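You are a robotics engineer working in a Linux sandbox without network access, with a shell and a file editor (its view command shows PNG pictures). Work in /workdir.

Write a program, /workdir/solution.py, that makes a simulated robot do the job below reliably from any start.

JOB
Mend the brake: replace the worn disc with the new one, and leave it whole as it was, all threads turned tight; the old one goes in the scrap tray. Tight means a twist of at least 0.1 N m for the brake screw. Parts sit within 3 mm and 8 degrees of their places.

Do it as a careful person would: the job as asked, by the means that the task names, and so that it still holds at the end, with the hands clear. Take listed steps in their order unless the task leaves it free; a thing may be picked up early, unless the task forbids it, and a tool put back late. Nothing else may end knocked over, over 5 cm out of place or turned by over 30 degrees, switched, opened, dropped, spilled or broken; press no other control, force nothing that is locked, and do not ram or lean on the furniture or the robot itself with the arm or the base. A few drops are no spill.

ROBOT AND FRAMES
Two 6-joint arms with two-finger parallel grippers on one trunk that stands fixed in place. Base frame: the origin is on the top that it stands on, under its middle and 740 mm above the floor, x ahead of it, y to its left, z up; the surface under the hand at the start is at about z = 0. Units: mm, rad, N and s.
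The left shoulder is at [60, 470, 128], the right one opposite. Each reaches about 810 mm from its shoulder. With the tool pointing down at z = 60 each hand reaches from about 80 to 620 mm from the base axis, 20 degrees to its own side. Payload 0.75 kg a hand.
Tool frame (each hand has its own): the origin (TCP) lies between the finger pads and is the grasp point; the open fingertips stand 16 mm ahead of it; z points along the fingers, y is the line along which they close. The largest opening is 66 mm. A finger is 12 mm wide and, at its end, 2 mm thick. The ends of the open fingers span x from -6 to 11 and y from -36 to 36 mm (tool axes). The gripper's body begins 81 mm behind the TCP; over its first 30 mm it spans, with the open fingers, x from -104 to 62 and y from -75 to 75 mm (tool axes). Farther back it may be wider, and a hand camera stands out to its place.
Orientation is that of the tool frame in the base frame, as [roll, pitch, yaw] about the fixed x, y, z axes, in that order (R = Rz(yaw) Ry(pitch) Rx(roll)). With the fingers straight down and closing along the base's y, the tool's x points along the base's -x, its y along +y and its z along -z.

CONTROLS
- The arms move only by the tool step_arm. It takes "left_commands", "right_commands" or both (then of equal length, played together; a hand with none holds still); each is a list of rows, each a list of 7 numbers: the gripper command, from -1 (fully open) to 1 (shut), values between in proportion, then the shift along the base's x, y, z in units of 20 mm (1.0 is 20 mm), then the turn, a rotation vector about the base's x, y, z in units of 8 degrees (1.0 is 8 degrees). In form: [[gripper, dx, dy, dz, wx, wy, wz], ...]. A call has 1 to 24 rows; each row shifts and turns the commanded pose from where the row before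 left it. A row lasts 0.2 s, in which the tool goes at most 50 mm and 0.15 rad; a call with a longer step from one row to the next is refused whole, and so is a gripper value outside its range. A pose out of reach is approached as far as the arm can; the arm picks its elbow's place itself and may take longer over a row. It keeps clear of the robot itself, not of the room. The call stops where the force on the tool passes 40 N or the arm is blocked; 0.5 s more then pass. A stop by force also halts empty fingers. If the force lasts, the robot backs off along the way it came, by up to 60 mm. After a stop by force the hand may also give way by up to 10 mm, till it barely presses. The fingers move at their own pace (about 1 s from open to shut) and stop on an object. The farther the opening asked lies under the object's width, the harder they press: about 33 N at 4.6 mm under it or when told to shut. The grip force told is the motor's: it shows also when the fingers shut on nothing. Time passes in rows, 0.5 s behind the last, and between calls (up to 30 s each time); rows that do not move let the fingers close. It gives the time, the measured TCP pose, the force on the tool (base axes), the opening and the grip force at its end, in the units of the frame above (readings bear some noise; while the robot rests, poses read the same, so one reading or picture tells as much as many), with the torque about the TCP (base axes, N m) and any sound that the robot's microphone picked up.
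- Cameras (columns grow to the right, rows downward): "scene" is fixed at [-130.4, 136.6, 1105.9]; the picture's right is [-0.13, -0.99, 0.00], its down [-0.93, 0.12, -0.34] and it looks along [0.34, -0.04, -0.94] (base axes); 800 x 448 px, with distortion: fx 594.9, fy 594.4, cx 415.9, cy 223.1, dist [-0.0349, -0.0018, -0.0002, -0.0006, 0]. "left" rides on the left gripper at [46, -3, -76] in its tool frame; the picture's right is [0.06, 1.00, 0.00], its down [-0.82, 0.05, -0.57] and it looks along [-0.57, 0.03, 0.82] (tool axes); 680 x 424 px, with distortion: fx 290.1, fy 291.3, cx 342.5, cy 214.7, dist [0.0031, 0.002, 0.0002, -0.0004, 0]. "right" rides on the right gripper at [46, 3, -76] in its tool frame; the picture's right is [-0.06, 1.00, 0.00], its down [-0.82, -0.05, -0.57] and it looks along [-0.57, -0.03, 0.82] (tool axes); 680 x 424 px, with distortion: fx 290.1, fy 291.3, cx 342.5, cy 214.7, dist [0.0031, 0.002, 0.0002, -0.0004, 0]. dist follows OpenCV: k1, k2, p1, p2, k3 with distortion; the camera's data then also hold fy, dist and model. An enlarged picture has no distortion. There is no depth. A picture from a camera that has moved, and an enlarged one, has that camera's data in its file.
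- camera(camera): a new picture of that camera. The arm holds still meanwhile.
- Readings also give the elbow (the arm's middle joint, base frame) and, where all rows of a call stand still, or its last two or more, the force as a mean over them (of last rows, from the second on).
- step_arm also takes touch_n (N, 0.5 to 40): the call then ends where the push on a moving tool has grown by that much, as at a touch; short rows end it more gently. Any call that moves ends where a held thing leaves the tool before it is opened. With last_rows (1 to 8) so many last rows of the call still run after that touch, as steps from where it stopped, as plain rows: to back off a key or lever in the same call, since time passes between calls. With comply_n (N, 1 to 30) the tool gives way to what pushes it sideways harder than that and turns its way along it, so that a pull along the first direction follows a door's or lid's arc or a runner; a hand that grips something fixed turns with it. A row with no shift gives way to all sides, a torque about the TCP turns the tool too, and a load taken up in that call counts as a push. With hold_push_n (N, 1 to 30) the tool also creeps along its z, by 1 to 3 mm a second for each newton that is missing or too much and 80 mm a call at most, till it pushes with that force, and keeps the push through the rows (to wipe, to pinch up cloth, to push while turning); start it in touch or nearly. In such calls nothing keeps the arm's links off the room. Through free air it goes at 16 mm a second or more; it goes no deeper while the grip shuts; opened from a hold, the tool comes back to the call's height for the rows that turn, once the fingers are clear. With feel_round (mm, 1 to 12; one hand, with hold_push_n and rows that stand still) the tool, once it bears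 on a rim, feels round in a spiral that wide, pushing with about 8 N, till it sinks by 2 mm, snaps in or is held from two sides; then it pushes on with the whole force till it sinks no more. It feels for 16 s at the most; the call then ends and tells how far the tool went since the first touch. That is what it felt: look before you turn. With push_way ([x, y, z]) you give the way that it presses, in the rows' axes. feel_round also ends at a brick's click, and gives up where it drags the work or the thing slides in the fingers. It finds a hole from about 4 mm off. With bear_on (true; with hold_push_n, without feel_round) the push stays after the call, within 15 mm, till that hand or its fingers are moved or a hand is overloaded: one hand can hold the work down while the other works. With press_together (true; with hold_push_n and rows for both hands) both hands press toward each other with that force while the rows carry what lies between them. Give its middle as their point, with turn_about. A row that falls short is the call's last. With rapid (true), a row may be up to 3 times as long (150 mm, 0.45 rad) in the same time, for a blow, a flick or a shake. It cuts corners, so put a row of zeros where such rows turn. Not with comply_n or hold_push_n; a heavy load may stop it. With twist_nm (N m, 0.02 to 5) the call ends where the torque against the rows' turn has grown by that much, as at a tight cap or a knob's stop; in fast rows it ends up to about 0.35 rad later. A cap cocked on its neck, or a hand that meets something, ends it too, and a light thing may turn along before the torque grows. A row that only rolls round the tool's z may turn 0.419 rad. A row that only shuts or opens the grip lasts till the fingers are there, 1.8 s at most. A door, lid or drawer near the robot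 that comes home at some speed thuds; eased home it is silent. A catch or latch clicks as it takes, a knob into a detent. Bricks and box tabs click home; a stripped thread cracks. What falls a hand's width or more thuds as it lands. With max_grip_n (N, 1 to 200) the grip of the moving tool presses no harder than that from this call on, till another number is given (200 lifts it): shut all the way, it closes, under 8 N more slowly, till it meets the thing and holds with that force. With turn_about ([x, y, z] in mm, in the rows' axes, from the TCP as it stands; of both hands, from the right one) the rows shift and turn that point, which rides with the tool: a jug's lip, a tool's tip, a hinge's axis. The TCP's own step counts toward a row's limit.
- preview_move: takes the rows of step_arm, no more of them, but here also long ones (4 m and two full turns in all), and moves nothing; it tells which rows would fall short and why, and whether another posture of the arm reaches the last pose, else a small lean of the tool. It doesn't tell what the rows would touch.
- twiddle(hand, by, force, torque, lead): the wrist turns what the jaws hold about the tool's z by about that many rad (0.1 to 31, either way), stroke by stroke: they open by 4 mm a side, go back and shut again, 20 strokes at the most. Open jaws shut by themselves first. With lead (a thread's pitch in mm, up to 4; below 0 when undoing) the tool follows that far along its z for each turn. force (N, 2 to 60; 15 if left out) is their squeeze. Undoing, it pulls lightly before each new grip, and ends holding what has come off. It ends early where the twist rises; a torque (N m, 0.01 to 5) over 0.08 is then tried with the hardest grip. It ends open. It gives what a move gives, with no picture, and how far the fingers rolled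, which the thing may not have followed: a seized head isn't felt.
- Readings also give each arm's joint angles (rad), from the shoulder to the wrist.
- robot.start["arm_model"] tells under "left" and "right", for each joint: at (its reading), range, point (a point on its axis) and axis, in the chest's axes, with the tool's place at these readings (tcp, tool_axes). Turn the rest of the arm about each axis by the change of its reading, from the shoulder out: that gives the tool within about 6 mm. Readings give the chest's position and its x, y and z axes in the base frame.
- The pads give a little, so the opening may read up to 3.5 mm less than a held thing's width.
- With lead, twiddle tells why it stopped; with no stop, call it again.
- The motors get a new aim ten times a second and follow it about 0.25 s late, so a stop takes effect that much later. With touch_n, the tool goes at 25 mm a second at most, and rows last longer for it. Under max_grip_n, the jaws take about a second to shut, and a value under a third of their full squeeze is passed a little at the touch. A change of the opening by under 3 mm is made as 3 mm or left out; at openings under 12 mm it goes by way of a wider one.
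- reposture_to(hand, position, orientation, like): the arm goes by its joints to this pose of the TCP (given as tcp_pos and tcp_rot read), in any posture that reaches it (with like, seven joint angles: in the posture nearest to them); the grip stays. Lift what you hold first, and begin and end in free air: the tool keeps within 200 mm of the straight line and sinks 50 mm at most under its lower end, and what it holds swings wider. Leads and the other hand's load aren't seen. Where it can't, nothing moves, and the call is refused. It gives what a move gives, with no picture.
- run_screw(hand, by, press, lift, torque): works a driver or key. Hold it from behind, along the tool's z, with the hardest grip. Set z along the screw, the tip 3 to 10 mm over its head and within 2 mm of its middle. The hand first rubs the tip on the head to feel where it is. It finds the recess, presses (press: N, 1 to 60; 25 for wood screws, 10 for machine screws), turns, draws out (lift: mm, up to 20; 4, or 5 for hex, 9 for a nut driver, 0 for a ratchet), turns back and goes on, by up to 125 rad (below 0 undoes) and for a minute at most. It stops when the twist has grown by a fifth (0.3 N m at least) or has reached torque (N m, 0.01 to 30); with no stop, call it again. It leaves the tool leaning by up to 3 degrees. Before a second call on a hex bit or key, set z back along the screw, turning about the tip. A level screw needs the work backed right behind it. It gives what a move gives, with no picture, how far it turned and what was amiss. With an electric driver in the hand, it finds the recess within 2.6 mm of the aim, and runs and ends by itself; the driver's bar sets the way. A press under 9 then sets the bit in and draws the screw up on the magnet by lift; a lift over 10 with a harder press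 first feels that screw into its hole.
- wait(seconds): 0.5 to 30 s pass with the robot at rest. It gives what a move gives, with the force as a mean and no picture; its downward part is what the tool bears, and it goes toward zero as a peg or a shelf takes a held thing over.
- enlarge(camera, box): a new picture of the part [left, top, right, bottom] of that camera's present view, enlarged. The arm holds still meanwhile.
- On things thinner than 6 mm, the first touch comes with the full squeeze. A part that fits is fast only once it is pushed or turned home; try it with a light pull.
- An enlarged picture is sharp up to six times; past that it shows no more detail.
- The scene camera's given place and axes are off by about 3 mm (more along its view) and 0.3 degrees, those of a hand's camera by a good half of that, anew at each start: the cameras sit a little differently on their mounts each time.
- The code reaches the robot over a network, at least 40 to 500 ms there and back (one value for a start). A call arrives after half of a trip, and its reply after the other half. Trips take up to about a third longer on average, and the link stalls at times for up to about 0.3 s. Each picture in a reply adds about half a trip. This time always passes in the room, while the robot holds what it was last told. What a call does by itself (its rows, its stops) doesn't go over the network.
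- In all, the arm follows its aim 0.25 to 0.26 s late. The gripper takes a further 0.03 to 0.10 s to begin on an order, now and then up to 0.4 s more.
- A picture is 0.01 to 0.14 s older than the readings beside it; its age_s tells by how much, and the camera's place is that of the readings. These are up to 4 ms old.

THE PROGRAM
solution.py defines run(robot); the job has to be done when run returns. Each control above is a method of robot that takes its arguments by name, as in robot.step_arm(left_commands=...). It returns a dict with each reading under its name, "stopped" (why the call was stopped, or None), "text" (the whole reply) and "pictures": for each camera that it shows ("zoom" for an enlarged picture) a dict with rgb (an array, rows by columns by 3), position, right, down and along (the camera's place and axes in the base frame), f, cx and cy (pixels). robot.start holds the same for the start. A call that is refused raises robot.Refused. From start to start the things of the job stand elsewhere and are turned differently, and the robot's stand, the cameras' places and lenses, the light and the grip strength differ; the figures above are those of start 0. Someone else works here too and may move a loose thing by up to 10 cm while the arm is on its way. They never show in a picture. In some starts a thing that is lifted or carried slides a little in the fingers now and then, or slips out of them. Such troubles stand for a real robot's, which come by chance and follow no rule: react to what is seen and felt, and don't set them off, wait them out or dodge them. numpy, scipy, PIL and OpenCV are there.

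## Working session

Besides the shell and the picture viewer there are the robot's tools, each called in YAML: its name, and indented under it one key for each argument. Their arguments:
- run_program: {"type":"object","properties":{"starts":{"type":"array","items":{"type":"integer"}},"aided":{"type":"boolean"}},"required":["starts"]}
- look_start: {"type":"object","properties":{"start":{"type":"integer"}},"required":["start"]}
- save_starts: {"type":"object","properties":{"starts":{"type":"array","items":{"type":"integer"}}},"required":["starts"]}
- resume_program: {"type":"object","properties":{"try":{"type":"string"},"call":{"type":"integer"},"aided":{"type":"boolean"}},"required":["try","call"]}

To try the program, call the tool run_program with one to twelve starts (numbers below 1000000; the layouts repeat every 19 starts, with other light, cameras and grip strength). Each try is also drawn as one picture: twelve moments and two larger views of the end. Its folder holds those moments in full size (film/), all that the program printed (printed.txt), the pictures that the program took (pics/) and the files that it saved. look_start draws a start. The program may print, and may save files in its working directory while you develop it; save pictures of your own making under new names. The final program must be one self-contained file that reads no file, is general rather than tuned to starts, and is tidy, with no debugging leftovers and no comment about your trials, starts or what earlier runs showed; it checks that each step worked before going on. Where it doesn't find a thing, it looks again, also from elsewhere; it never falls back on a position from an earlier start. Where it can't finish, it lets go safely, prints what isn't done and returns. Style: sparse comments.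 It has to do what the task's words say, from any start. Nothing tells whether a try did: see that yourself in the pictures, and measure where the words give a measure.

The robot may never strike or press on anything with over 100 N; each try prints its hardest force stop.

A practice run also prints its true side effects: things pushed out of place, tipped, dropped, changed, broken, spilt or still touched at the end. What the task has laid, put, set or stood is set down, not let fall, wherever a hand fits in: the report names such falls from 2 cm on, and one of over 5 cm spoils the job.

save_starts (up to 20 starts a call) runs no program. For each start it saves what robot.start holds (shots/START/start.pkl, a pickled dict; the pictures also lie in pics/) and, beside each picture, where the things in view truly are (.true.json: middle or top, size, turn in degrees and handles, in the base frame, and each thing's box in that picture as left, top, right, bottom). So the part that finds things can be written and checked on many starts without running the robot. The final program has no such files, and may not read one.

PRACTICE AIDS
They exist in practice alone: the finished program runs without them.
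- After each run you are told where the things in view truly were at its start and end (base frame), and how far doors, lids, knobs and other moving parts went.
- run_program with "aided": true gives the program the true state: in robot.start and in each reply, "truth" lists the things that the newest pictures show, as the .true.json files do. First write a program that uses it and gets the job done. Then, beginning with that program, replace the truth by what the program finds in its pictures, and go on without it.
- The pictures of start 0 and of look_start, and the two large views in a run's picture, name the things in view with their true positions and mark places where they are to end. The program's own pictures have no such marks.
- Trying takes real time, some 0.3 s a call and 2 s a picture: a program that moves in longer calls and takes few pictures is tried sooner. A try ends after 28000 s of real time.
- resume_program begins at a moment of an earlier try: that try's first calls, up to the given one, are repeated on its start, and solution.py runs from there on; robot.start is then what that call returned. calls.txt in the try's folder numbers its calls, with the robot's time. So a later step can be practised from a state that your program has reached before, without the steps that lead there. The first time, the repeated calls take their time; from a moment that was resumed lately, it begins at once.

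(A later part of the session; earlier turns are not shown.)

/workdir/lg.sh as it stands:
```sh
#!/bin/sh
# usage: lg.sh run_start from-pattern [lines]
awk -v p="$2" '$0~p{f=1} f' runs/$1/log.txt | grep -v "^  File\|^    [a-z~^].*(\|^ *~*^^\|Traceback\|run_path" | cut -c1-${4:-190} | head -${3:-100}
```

View /workdir/runs/066_start72/film.png

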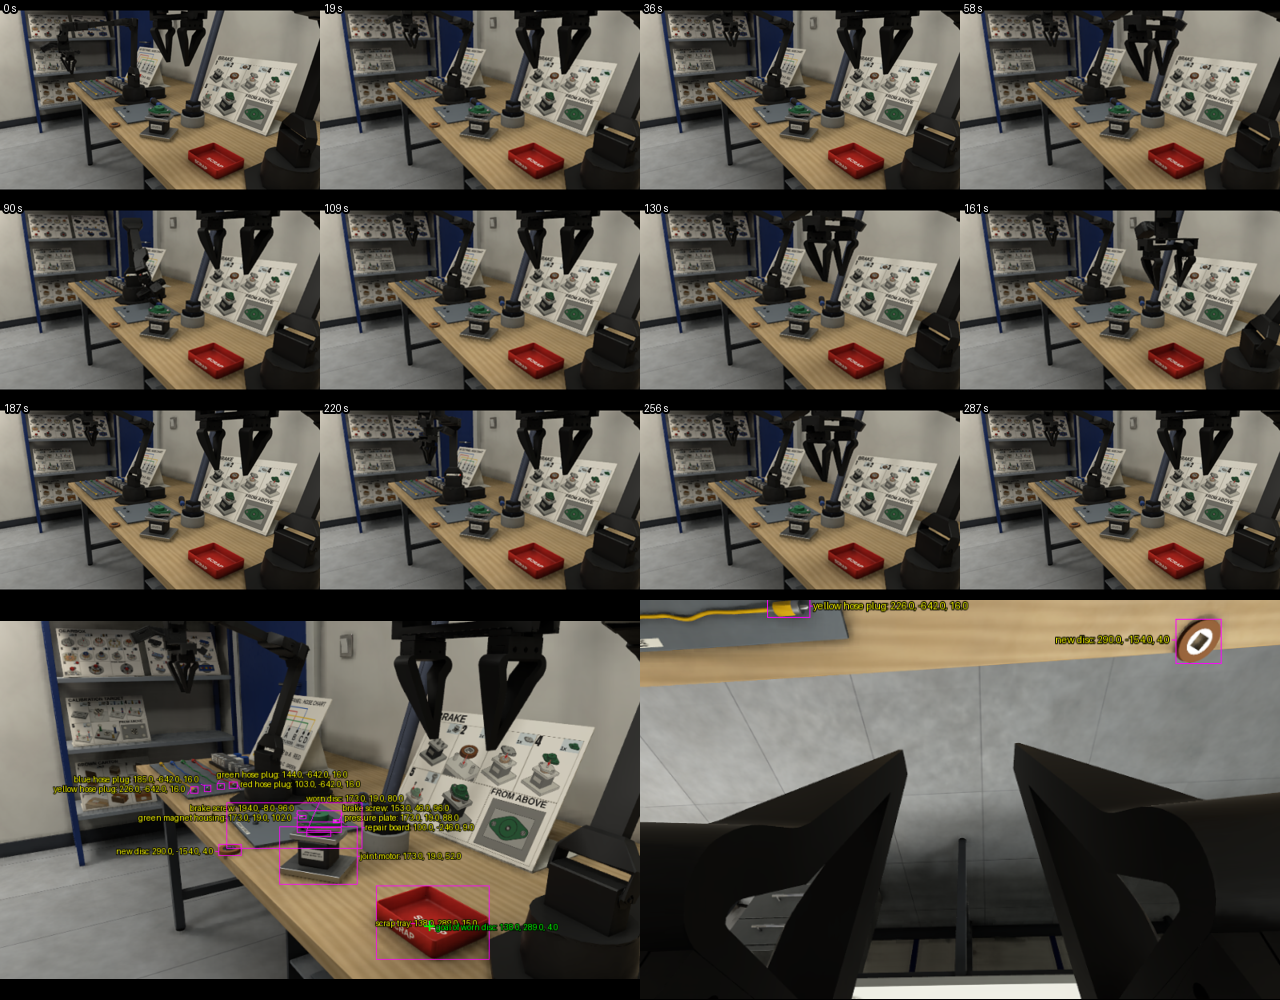

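```bash
cd /workdir; ./lg.sh 066_start71 "saved step6" 75 175;  grep "^r " runs/066_start71/moves.txt | awk '$2>820 && $2<850' | sed 's/c-q.*bias.*\] F/F/' | cut -c1-120
```

```text
saved step6 at 424 t 773.0
plan cover 1.56 right lean 32 cam [-0.36  0.76  0.53] [143.29  19.98  88.  ]
plan cover 1.56 right lean 32 cam [-0.36  0.76  0.53] [143.29  19.98  88.  ]
  fit cover 0.91 173 [ 144.68 -175.57   15.29] [0.87 2.34 2.1 ] [-0.05  0.64 -0.11]
  fit cover 1.00 225 [ 144.32 -176.01   14.4 ] [-0.37 -0.45 -0.89] [ 0.31 -0.41  0.49]
       unsettled [ 0.02  0.59 -1.79] [-0.1   0.29 -0.08]
take cover [-0.63 -0.18 -0.27] [ 0.56  0.02 -0.43] [ 0.6 -0.9  0.9] 791.8
   gripped 49.2 [0.55 0.19 0.6 ] [ 0.74 -0.46 -0.33] [-0.8  -1.2   1.67]
   lifted [0. 0. 0.] [0. 0. 0.] [-0.8  -1.2   1.67]
  fit cover 0.98 235 [ 141.25 -178.15   54.61] [-0.52 -0.29 -0.15] [-0.08  0.04 -0.08]
  fit cover 1.00 241 [133.42  13.84 136.14] [-0.01 -0.01 -0.15] [-0.07  0.02  0.06]
  fit motor 0.92 92 [143.53  19.99  90.44] [0.24 0.01 0.44] [-0.28  0.93  0.25]
  fit cover 1.00 296 [142.37  19.66 119.97] [ 0.05 -0.01  0.06] [ 0.03 -0.02 -0.  ]
  fit motor 0.83 111 [142.92  21.2   90.  ] [-0.37  1.21  0.  ] [-0.02 -0.02  0.05]
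  fit cover 1.00 296 [143.53  19.66 110.32] [-0.03 -0.02 -0.01] [-0.03 -0.01  0.  ]
  fit motor 0.75 130 [142.97  19.98  89.91] [-0.32 -0.   -0.09] [-0.   -0.03 -0.09]
hover [ -0.28  -0.25 -22.88] [-0.23 -0.97 -0.47] 817.9 [  2.97 -27.91 -13.83   4.53   0.3    8.75]
       lower [ 0.27 -0.31 -2.68] [-1.9 -5.5 -1.6] L 497 step 4.5 borne 0.7
       lower [ 0.18 -0.74  1.26] [-0.4 -1.3 -1.6] L 497 step 4.5 borne 0.7
  fit cover 1.00 296 [143.22  20.76 103.24] [ 0.01 -0.    0.  ] [0.   0.01 0.02]
  fit motor 0.80 149 [143.44  20.25  90.03] [0.14 0.26 0.03] [ 0.01 -0.03 -0.04]
   sunk [  0.31  -0.47 -15.22] [ 0.47 -1.47 -0.28] [-0.4 -1.3 -1.6]
  fit cover 1.00 296 [143.08  20.49 103.22] [-0.01 -0.   -0.  ] [-0.02 -0.    0.  ]
  fit motor 0.77 147 [143.29  20.04  90.06] [-0.    0.05  0.06] [ 0.   -0.03 -0.01]
  fit cover 1.00 296 [142.86  20.18  99.07] [ 0. -0.  0.] [ 0.01  0.   -0.  ]
  fit motor 0.76 144 [142.95  20.37  90.05] [-0.34  0.39  0.05] [-0.03 -0.01 -0.02]
hover [ -0.05  -0.47 -11.43] [-0.12 -0.67 -0.4 ] 831.2 [  1.62 -27.65 -12.17   2.66   2.87   4.24]
       lower [ 0.37  0.69 -2.77] [-0.6 -1.8 -2.3] L 499 step 4.5 borne -0.0
       lower [-0.14 -0.02 -0.6 ] [-0.4 -0.9  1. ] L 499 step 4.5 borne 3.3
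       lower [0.07 0.47 0.21] [-1.4 -4.6 -0.8] L 499 step 4.5 borne 1.5
  fit cover 1.00 294 [143.29  19.54  92.28] [ 0.   -0.02 -0.01] [-0.01 -0.07  0.26]
  fit motor 0.83 172 [143.47  19.79  89.79] [ 0.18 -0.2  -0.21] [ 0.01 -0.03  0.12]
   sunk [ 0.25  0.3  -4.49] [ 0.68 -1.1  -0.66] [-1.4 -4.6 -0.8]
       lower [ 0.25  0.23 -5.12] [-2.5 -5.   0.5] L 498 step 4.5 borne 2.8
       lower [ 0.04 -0.19 -4.54] [-0.8 -5.3  6.7] L 498 step 8.0 borne 9.0
   seated [ 0.04 -0.19 -3.54] [ 0.79 -1.37 -0.78] [-0.8 -5.3  6.7]
TROUBLE putting the cover back the cover does not reach its seat 840.8
  fit motor 0.38 181 [135.26   8.32  79.2 ] [ 21.97 -11.67 -10.8 ] [ 1.26 -0.57  4.69]
  fit motor 0.33 159 [136.51   7.56  81.24] [53.21 17.57 -8.76] [ 0.59 -0.22  4.69]
  fit motor 0.26 124 [95.28 15.28 90.68] [ 11.98 -34.7    0.68] [-1.85  0.6  92.35]
  fit motor 0.35 180 [135.98   7.91  79.24] [ -7.31  17.93 -10.76] [ 0.74 -0.1   4.69]
  fit motor 0.29 143 [163.85  12.22  85.05] [ 20.56 -37.77  -4.95] [-0.66  0.11 50.28]
  fit motor 0.31 158 [58.14 -7.25 95.28] [  4.84 -27.24   5.28] [ 0.89 -3.55 80.79]
  fit motor 0.93 102 [140.87  17.59  97.78] [27.58 -2.39  7.78] [-0.12 -0.17  5.27]
  fit motor 0.61 372 [139.51   6.44  89.95] [ 4.33 -4.25 -0.05] [ 0.49 -1.03 -0.54]
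  fit motor 0.70 301 [142.64   3.1   89.39] [ 7.46 -7.6  -0.61] [ 0.41 -1.08 -1.22]
  fit cover 0.58 168 [121.74  23.35  29.16] [ 2.36  0.01 25.16] [  7.34   3.18 177.62]
  fit cover 0.46 100 [-199.04  169.23    0.92] [-4.7  -0.47 -3.08] [-17.22 -11.19 172.63]
  fit cover 0.46 111 [-234.18   23.35   18.64] [11.97 -1.4  14.64] [-10.35  -3.8   10.66]
  fit cover 0.56 114 [-417.05  -88.86    7.35] [-23.64 -11.11   3.35] [-2.63  7.46 30.56]
  fit cover 0.47 75 [89.71 85.91 20.04] [ -2.39 -14.75  16.04] [ -2.95  -8.71 159.81]
  fit cover 0.39 144 [74.55  0.7   5.27] [-1.3  -0.89  1.27] [ -1.19  -9.01 176.27]
  fit cover 0.44 92 [-412.37   -8.23   10.44] [-17.66  -8.25   6.44] [-0.16  6.26 50.84]
  fit cover 0.36 85 [ 104.65 -110.41    6.69] [-1.57 -5.82  2.69] [-7.05 -1.95 20.08]
  fit cover 0.40 93 [-351.4   147.6    -0.14] [-20.52  16.15  -4.14] [ 1.23 -5.62 95.03]
  fit cover 0.34 121 [152.88 113.85   1.17] [  5.07 -13.48  -2.83] [ 5.47 -1.72  8.47]
plan cover 1.70 right lean 28 cam [-0.28  0.87  0.41] [135.18  10.69  88.  ]
plan cover 1.70 right lean 28 cam [-0.28  0.87  0.41] [135.18  10.69  88.  ]
  fit cover 0.38 65 [147.36   3.49 128.99] [ -8.78   6.57 -28.99] [ 2.19  0.99 13.01]
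TROUBLE putting the cover back the cover is not where it was 1039.1
  fit motor 0.70 339 [137.     7.53  81.96] [31.82 -3.16 -8.04] [ 0.22 -0.31 -0.49]
  fit cover 0.61 177 [121.4   23.78  27.95] [ 2.04  0.43 23.95] [  7.58   3.11 177.68]
plan cover inf
plan cover inf
TROUBLE putting the cover back the cover can't be put aside 1049.2
  fit motor 0.71 345 [137.11   7.54  82.11] [31.92 -3.15 -7.89] [ 0.15 -0.35 -0.43]
  fit cover 0.60 173 [121.9   23.17  29.72] [ 2.53 -0.18 25.72] [  7.13   3.11 177.62]
  fit cover 0.45 101 [-203.79  173.19   -6.  ] [ -9.44   3.49 -10.  ] [-10.82  -7.84 171.21]
  fit cover 0.49 119 [-230.77   22.45   24.5 ] [15.36 -2.31 20.5 ] [-9.43 -2.99 11.6 ]
  fit cover 0.58 118 [-427.11  -93.19    4.78] [-29.87 -13.17   0.78] [-1.13  8.29 30.74]
  fit cover 0.46 96 [-385.49   90.86    7.46] [-20.56   8.13   3.46] [ 2.18 -1.48 61.47]
  fit cover 0.34 126 [70.44  2.42  3.49] [-3.65  0.56 -0.51] [ 1.63  3.98 -4.82]
  fit cover 0.46 92 [-422.09   -7.53    7.84] [-24.08  -8.1    3.84] [ 3.08  4.29 42.28]
  fit cover 0.36 87 [ 104.59 -107.22    9.19] [-1.73 -1.52  5.19] [-6.53 -2.23 19.76]
  fit cover 0.30 73 [113.57 107.29   5.3 ] [  2.7  -21.49   1.3 ] [-7.04 -1.18  3.26]
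r 821.3 F [-0.4 -1.3 -1.6] tip [143.55  19.95 101.35] w 49.2
r 823.7 F [ 1.1  4.5 -1.7] tip [143.7   20.17  98.16] w 49.2
r 824.8 F [ 1.   5.3 -3.5] tip [143.54  20.08  97.54] w 49.2
r 826.0 F [ 0.   1.6 -3.8] tip [143.22  19.4   97.18] w 49.2
r 827.8 F [ 0.1 -1.3 -4.5] tip [143.93  18.98  96.87] w 49.2
r 828.9 F [ 0.8  1.5 -2.8] tip [143.48  19.65  97.36] w 49.2
r 830.1 F [-0.2 -1.2 -4.4] tip [143.77  18.87  97.1 ] w 49.2
r 831.2 F [ 0.9  2.9 -1.5] tip [143.75  19.66  97.53] w 49.2
r 832.9 F [-0.6 -1.8 -2.3] tip [143.34  18.53  93.37] w 49.2
r 834.8 F [-0.4 -0.9  1. ] tip [143.84  19.23  91.2 ] w 49.2
r 836.5 F [-1.4 -4.6 -0.8] tip [143.64  18.76  90.4 ] w 49.2
r 838.9 F [-2.5 -5.   0.5] tip [143.47  19.02  90.24] w 49.2
r 840.8 F [-0.8 -5.3  6.7] tip [143.68  19.44  89.66] w 49.2
r 842.6 F [-1.8 -7.7 -1.7] tip [141.15   2.4   96.66] w 48.8
r 844.6 F [-0.6 -2.3 -0.3] tip [156.54  -3.95 156.15] w 0.0
```

```bash
cd /workdir; ./lg.sh 066_start61 "saved step3" 45 175; echo; ./lg.sh 066_start75 "saved step3" 45 175; grep -h "disc shows" runs/06[56]*/log.txt | tr '\n' ';'
```

```text
saved step3 at 320 t 547.8
plan cover 1.87 left lean 32 cam [-0.37 -0.76  0.53] [122.01  11.64  88.  ]
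plan cover inf
plan cover 2.11 left lean 32 cam [-0.37 -0.76  0.53] [226. 240.   8.]
plan cover 2.11 left lean 32 cam [-0.37 -0.76  0.53] [226. 240.   8.]
  fit motor 0.80 481 [121.77  11.59  90.86] [-0.25 -0.05  0.86] [0.06 0.06 0.09]
  fit motor 0.73 530 [121.68  11.98  90.25] [-0.34  0.34  0.25] [0.02 0.04 0.15]
  fit motor 0.73 531 [121.71  11.98  90.33] [-0.31  0.35  0.33] [-0.09  0.06  0.28]
take cover [-0.21 -0.07  2.5 ] [-0.79 -0.51  0.4 ] [0.5 0.9 2.2] 575.5
   gripped 49.8 [ 0.34 -0.03  3.04] [-0.79 -0.78  0.54] [-1.01  1.88  2.79]
       lower [0.17 0.27 7.62] [ 1.5 -3.5 -6.3] L 451 step 4.5 borne -0.6
       lower [0.33 0.19 5.46] [ 2.7 -4.8 -6.9] L 451 step 4.5 borne -0.0
       lower [0.21 0.43 3.52] [ 1.9 -3.9 -6.3] L 451 step 4.5 borne -0.6
       lower [-0.04  0.05  2.1 ] [ 1.4 -3.4 -7.5] L 451 step 4.5 borne 0.6
       lower [ 0.07  0.48 -0.54] [ 0.7 -3.2 -7.4] L 451 step 4.5 borne 0.5
   lifted [ 0.07  0.48 -9.54] [ 1.1   0.18 -0.05] [ 0.7 -3.2 -7.4]
  fit cover 1.00 249 [120.14  12.35 123.7 ] [-0.34 -0.29  0.13] [ 0.03  0.03 -0.17]
       lower [ -1.67  -2.83 -32.37] [-0.9  2.3 -2.3] L 271 step 3.5 borne -1.9
       lower [ -0.28  -4.79 -28.46] [-0.2  1.5 -1.8] L 271 step 3.5 borne -1.4
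       lower [ -0.06  -6.21 -26.  ] [-1.6  1.5  3.8] L 271 step 3.5 borne 4.2
       lower [ -0.07  -6.11 -25.94] [-1.4 -0.9 10.4] L 271 step 3.5 borne 10.8
   down [-0.07 -6.11 -0.94] [-1.4 -0.9 10.4]
  fit cover 0.83 159 [226.59 246.24   3.86] [ 0.49  0.36 -5.07] [-0.26 -2.91 -1.02]
plan worn disc 0.73 left lean 24 cam [-0.65 -0.65  0.41] [122.01  11.64  80.  ]
  fit motor 0.83 327 [122.08  12.12  88.68] [ 0.06  0.49 -1.32] [ 0.2  -0.15 -0.48]
disc shows 171.0 240.0
plan plate 1.87 left lean 32 cam [-0.37 -0.76  0.53] [122.01  11.64  88.  ]
plan plate 3.87 left lean 28 cam [-0.39 -0.79  0.47] [228.  82.   8.]
plan plate 3.87 left lean 28 cam [-0.39 -0.79  0.47] [228.  82.   8.]
  fit motor 0.66 370 [121.71  11.05  90.29] [-0.31 -0.59  0.29] [-0.17  0.04  0.06]
  fit motor 0.61 388 [121.52  11.93  90.3 ] [-0.5   0.29  0.3 ] [ 0.01 -0.01 -0.09]
  fit motor 0.63 397 [121.54  11.92  90.44] [-0.48  0.29  0.44] [ 0.03 -0.06 -0.11]
take plate [-0.08  0.37  2.25] [-0.33 -0.13  1.03] [-1.4  2.4  1. ] 636.8
TROUBLE taking the cover off the plate was missed 638.6
  fit motor 0.80 302 [122.83  12.75  89.12] [30.82  1.11 -0.88] [  0.76   0.   179.9 ]
  fit housing 0.89 143 [229.85 253.7    4.36] [18.02 23.34  0.36] [ 0.12  0.54 20.47]
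plan plate 1.87 left lean 32 cam [-0.37 -0.76  0.53] [122.01  11.64  88.  ]
plan plate 2.33 left lean 28 cam [-0.48 -0.74  0.47] [228. 362.   8.]
plan plate 2.33 left lean 28 cam [-0.48 -0.74  0.47] [228. 362.   8.]
  fit motor 0.65 354 [122.34  11.39  89.81] [ 0.33 -0.25 -0.19] [-0.03 -0.05 -0.  ]
  fit motor 0.60 346 [121.83  11.76  90.1 ] [-0.18  0.12  0.1 ] [-0.01  0.01 -0.03]
  fit motor 0.60 349 [121.84  11.77  90.14] [-0.17  0.13  0.14] [-0.    0.03 -0.03]
take plate [ 0.39 -0.39  1.32] [-0.72 -0.65  0.87] [-1.4  2.6  1.7] 682.0
TROUBLE taking the cover off the plate was missed 683.8
  fit motor 0.77 291 [122.85  12.72  89.12] [30.84  1.09 -0.88] [  0.75  -0.03 179.91]

saved step3 at 305 t 512.0
plan cover 2.31 left lean 32 cam [-0.42 -0.74  0.53] [112.74  26.34  88.  ]
plan cover 2.31 left lean 32 cam [-0.42 -0.74  0.53] [126. 294.   8.]
plan cover 2.31 left lean 32 cam [-0.42 -0.74  0.53] [126. 294.   8.]
  fit motor 0.76 412 [113.37  26.52  90.72] [0.62 0.18 0.72] [-0.29 -0.18  0.32]
  fit motor 0.78 531 [113.43  26.63  89.93] [ 0.68  0.29 -0.07] [-0.05 -0.07  0.38]
take cover [-0.24  0.09  1.49] [-0.18 -0.36  0.03] [-1.5  1.4  2.3] 540.5
   gripped 49.8 [-0.75 -0.04  1.71] [-0.38 -0.47 -0.19] [-1.07  3.62  1.72]
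       lower [-0.3   0.21  5.24] [ 1.8 -2.8 -9.4] L 434 step 4.5 borne 2.4
       lower [-0.36  0.4   1.77] [ 1.2 -2.4 -7.2] L 434 step 4.5 borne 0.2
       lower [-0.29  0.57 -2.24] [ 0.6 -1.2 -6.3] L 434 step 4.5 borne -0.7
   lifted [ -0.29   0.57 -11.24] [ 1.24 -0.   -0.13] [ 0.6 -1.2 -6.3]
  fit cover 1.00 250 [112.18  27.25 127.18] [ 0.42 -0.3   0.07] [0.47 0.03 0.23]
       lower [ -0.77   2.02 -38.37] [ 3.1  4.3 16. ] L 167 step 3.0 borne 13.9
       lower [ -0.52   2.21 -37.76] [ 3.1  2.6 19.9] L 167 step 3.0 borne 17.8
   down [ -0.52   2.21 -12.76] [ 3.1  2.6 19.9]
  fit cover 0.93 182 [125.68 290.8   15.51] [-0.89 -0.97 -5.25] [-1.21  0.71 -2.17]
plan worn disc 1.00 left lean 28 cam [-0.59 -0.66  0.47] [112.74  26.34  80.  ]
  fit motor 0.85 341 [109.08  26.24  88.99] [-3.67 -0.1  -1.01] [ 0.91  0.23 -1.05]
disc shows 227.0 255.0
plan plate 2.31 left lean 32 cam [-0.42 -0.74  0.53] [112.74  26.34  88.  ]
plan plate 4.80 left lean 24 cam [-0.33 -0.85  0.41] [282.  36.   8.]
plan plate 4.80 left lean 24 cam [-0.33 -0.85  0.41] [282.  36.   8.]
  fit motor 0.56 315 [113.02  26.92  89.02] [ 0.27  0.58 -0.98] [-0.25 -0.23  0.1 ]
  fit motor 0.56 315 [113.02  26.92  89.02] [ 0.27  0.58 -0.98] [-0.25 -0.23  0.1 ]
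TROUBLE taking the cover off the motor is not where it was 583.5
  fit motor 0.76 383 [112.52  26.53  91.39] [29.77  0.19  1.39] [0.42 0.08 0.01]
  fit housing 0.88 225 [128.82 294.75  20.92] [ 0.87  0.71 16.92] [-0.07 -0.26 -1.04]
plan plate 2.31 left lean 32 cam [-0.42 -0.74  0.53] [112.74  26.34  88.  ]
plan plate 4.85 left lean 24 cam [-0.33 -0.85  0.41] [282.  32.   8.]
plan plate 4.85 left lean 24 cam [-0.33 -0.85  0.41] [282.  32.   8.]
  fit motor 0.57 315 [113.23  27.    89.22] [ 0.49  0.66 -0.78] [-0.3  -0.11  0.21]
  fit motor 0.57 315 [113.23  27.    89.22] [ 0.49  0.66 -0.78] [-0.3  -0.11  0.21]
TROUBLE taking the cover off the motor is not where it was 618.7
  fit motor 0.75 381 [112.44  26.53  91.44] [29.69  0.19  1.44] [0.35 0.08 0.01]
  fit housing 0.89 227 [128.79 294.73  21.03] [ 0.84  0.69 17.03] [ -0.35   0.05 178.99]
plan plate 2.31 left lean 32 cam [-0.42 -0.74  0.53] [112.74  26.34  88.  ]
plan plate 3.18 left lean 32 cam [-0.42 -0.74  0.53] [210.  82.   8.]
plan plate 3.18 left lean 32 cam [-0.42 -0.74  0.53] [210.  82.   8.]
  fit motor 0.61 294 [113.27  26.28  90.47] [ 0.53 -0.06  0.47] [-0.14 -0.2   0.21]
  fit motor 0.61 366 [113.22  26.56  89.77] [ 0.48  0.22 -0.23] [-0.02 -0.06 -0.07]
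  fit motor 0.62 369 [113.21  26.51  89.67] [ 0.46  0.17 -0.33] [-0.04 -0.17 -0.07]
take plate [0.09 0.01 0.83] [-0.85 -0.15  0.07] [-1.   3.6 -0.1] 661.6
TROUBLE taking the cover off the plate was missed 663.3
  fit motor 0.76 384 [112.41  26.52  91.43] [29.67  0.18  1.43] [0.34 0.08 0.01]
disc shows 58.0 139.0;disc shows 60.0 127.5;disc shows 172.5 255.0;disc shows 36.0 104.0;disc shows 173.5 254.0;disc shows 46.5 112.5;disc shows 42.5 131.0;disc shows 62.0 130.5;disc shows 75.0 171.0;disc shows 51.0 142.0;disc shows 55.0 128.5;disc shows 171.0 240.0;disc shows 43.0 109.0;disc shows 82.5 174.5;disc shows 141.0 255.0;disc shows 58.5 128.5;disc shows 57.5 135.5;disc shows 140.5 244.0;disc shows 227.0 255.0;
```

```bash
cd /workdir; wc -l dev/{v_core,arm,models,bench,screws,parts,job}.py; cat dev/job.py
```

```text
  416 dev/v_core.py
  381 dev/arm.py
  129 dev/models.py
  139 dev/bench.py
  368 dev/screws.py
  300 dev/parts.py
  137 dev/job.py
 1870 total


# ---------------------------------------------------------------- the job


class Job(Fitting):
    def __init__(self, robot):
        super().__init__(robot)
        self.screws = [Screw(1), Screw(-1)]
        self.steps = [("finding the things", self.survey, []),
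                      ("undoing the screws", self.loosen, [self.driver]),
                      ("laying the driver down", self.clear_hands, [self.driver, self.new]),
                      ("taking the cover off", self.open, self.layers),
                      ("putting the worn disc in the scrap tray", self.discard, [self.worn, self.tray]),
                      ("fitting the new disc", lambda: self.mount(self.new), [self.new]),
                      ("putting the cover back", self.close, self.layers),
                      ("tightening the screws", self.fasten, [self.driver]),
                      ("putting the driver back", self.return_driver, [self.driver])]

    def loosen(self):
        for screw in self.screws:
            if screw.home != OUT:
                self.undo(screw)

    def clear_hands(self):
        """A new disc that lies awkwardly is moved first, while the driver is not in the way."""
        if self.holder(self.driver) and 1.5 < self.plan(self.new, [self.new.T])[0] < np.inf:
            self.put_aside(self.new)
        self.return_driver()

    def open(self):
        if self.cover in self.layers:
            if self.cover.seated or self.holder(self.cover):
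                self.put_aside(self.cover)
            if self.disc_shows():
                return
            self.layers[:], self.housing.T = [self.housing, self.plate], self.cover.T
            self.seat(self.plate, True)
        if self.plate.seated or self.holder(self.plate):
            self.put_aside(self.plate)

    def discard(self):
        if self.worn.seated or not self.scrapped(self.worn):
            self.scrap(self.worn)
        if not self.scrapped(self.worn):
            raise Failed("the worn disc is not in the tray")

    def close(self):
        """The housing lies loose on the plate, and is set right by itself if its screws are off the posts."""
        misfit = 0.0
        for part in self.layers[::-1]:
            if not part.seated:
                misfit = self.mount(part)
        self.layers[:] = [self.housing, self.plate]
        if misfit > 1.3:
            self.straighten(self.housing)
        elif TWIST[0]: log("TWISTED", self.straighten(self.housing, np.radians(TWIST[0])))  # DEV

    def fasten(self):
        """The first screw is only started, so that the cover can still shift for the second."""
        self.run_in(self.screws[0], 1.5)
        for screw in self.screws[::-1]:
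            if screw.home != IN:
                self.tighten(screw)

    def withdraw(self):
        """Get the hands out of whatever they were at, set a held part down and park."""
        for arm in sorted(self.arms, key=lambda arm: arm.load is not None):
            with suppress(Failed, self.robot.Refused):
                if isinstance(arm.load, Part):
                    self.set_down(arm, self.refuge)
                elif not arm.load and np.linalg.norm(arm.tip - tip_of(arm.rest)) > 40:
                    arm.grip(min(OPEN, max(arm.opening, arm.width + 10)))
                    arm.move(arm.first([backed(arm.true, by) for by in (115, 50, 20, 0)]), 20)
            with suppress(Failed, self.robot.Refused):
                self.park(arm)

    def look_again(self, things):
        with suppress(Failed, self.robot.Refused):
            self.find_motor()
            self.find(*(thing for thing in things if not thing.seated and not self.holder(thing)))

    def work(self):
        """Go through the steps; gives those that are left undone."""
        at, failures = FIRST[0], [0] * len(self.steps)
        while at < len(self.steps):
            name, step, things = self.steps[at]
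            try:
                step()
                at += 1
                save("step%d" % at, self)  # DEV
            except (Failed, self.robot.Refused) as trouble:
                print(f"{name}: {trouble}")
                log("TROUBLE", name, trouble, max(a.reply["clock"] for a in self.arms)); traceback.print_exc(file=LOGF)  # DEV
                if STOP[0] or max(a.reply["clock"] for a in self.arms) > 1700 or sum(failures) > 4: raise  # DEV
                failures[at] += 1
                if failures[at] > 3:
                    break
                if step == self.open and self.cover.seated and failures[at] == 2:
                    at = 1
                    for screw in self.screws:
                        screw.place(THREAD, 0, THREAD)
                self.withdraw()
                if things:
                    self.look_again(things)
        return [name for name, _, _ in self.steps[at:]]

    def give_up(self):
        self.withdraw()
        with suppress(Failed, self.robot.Refused):
            self.return_driver()
        for arm in self.arms:
            with suppress(Failed, self.robot.Refused):
                if arm.load:
                    self.abandon(arm)
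        self.withdraw()

    def abandon(self, arm):
        """Lower whatever is still held till it touches, and open."""
        T = leaning(np.array([230, 0.6 * arm.rest[1, 3], 0]), np.pi, np.radians(40 * (arm.hold[2, 3] > 60)), 0)
        T = raised(T, 30 - apply(T @ arm.hold, arm.load.corners)[:, 2].min())
        self.go(arm, T)
        for z in range(5, 50, 5):
            if arm.force[2] < 10:
                arm.follow([raised(T, -z)])
        arm.load = None
        arm.grip(OPEN)


def run(robot):
    robot = Spy(robot)  # DEV
    TWIST[0] = TWISTS[int(robot.start["right_tcp_pos"][0] * 10) % len(TWISTS)]; log("TWIST", TWIST[0])  # DEV
    job = Job(robot)
    left = job.work()
    if left:
        job.give_up()
    print("Not done: " + "; ".join(left) if left else "The brake is mended.")
```

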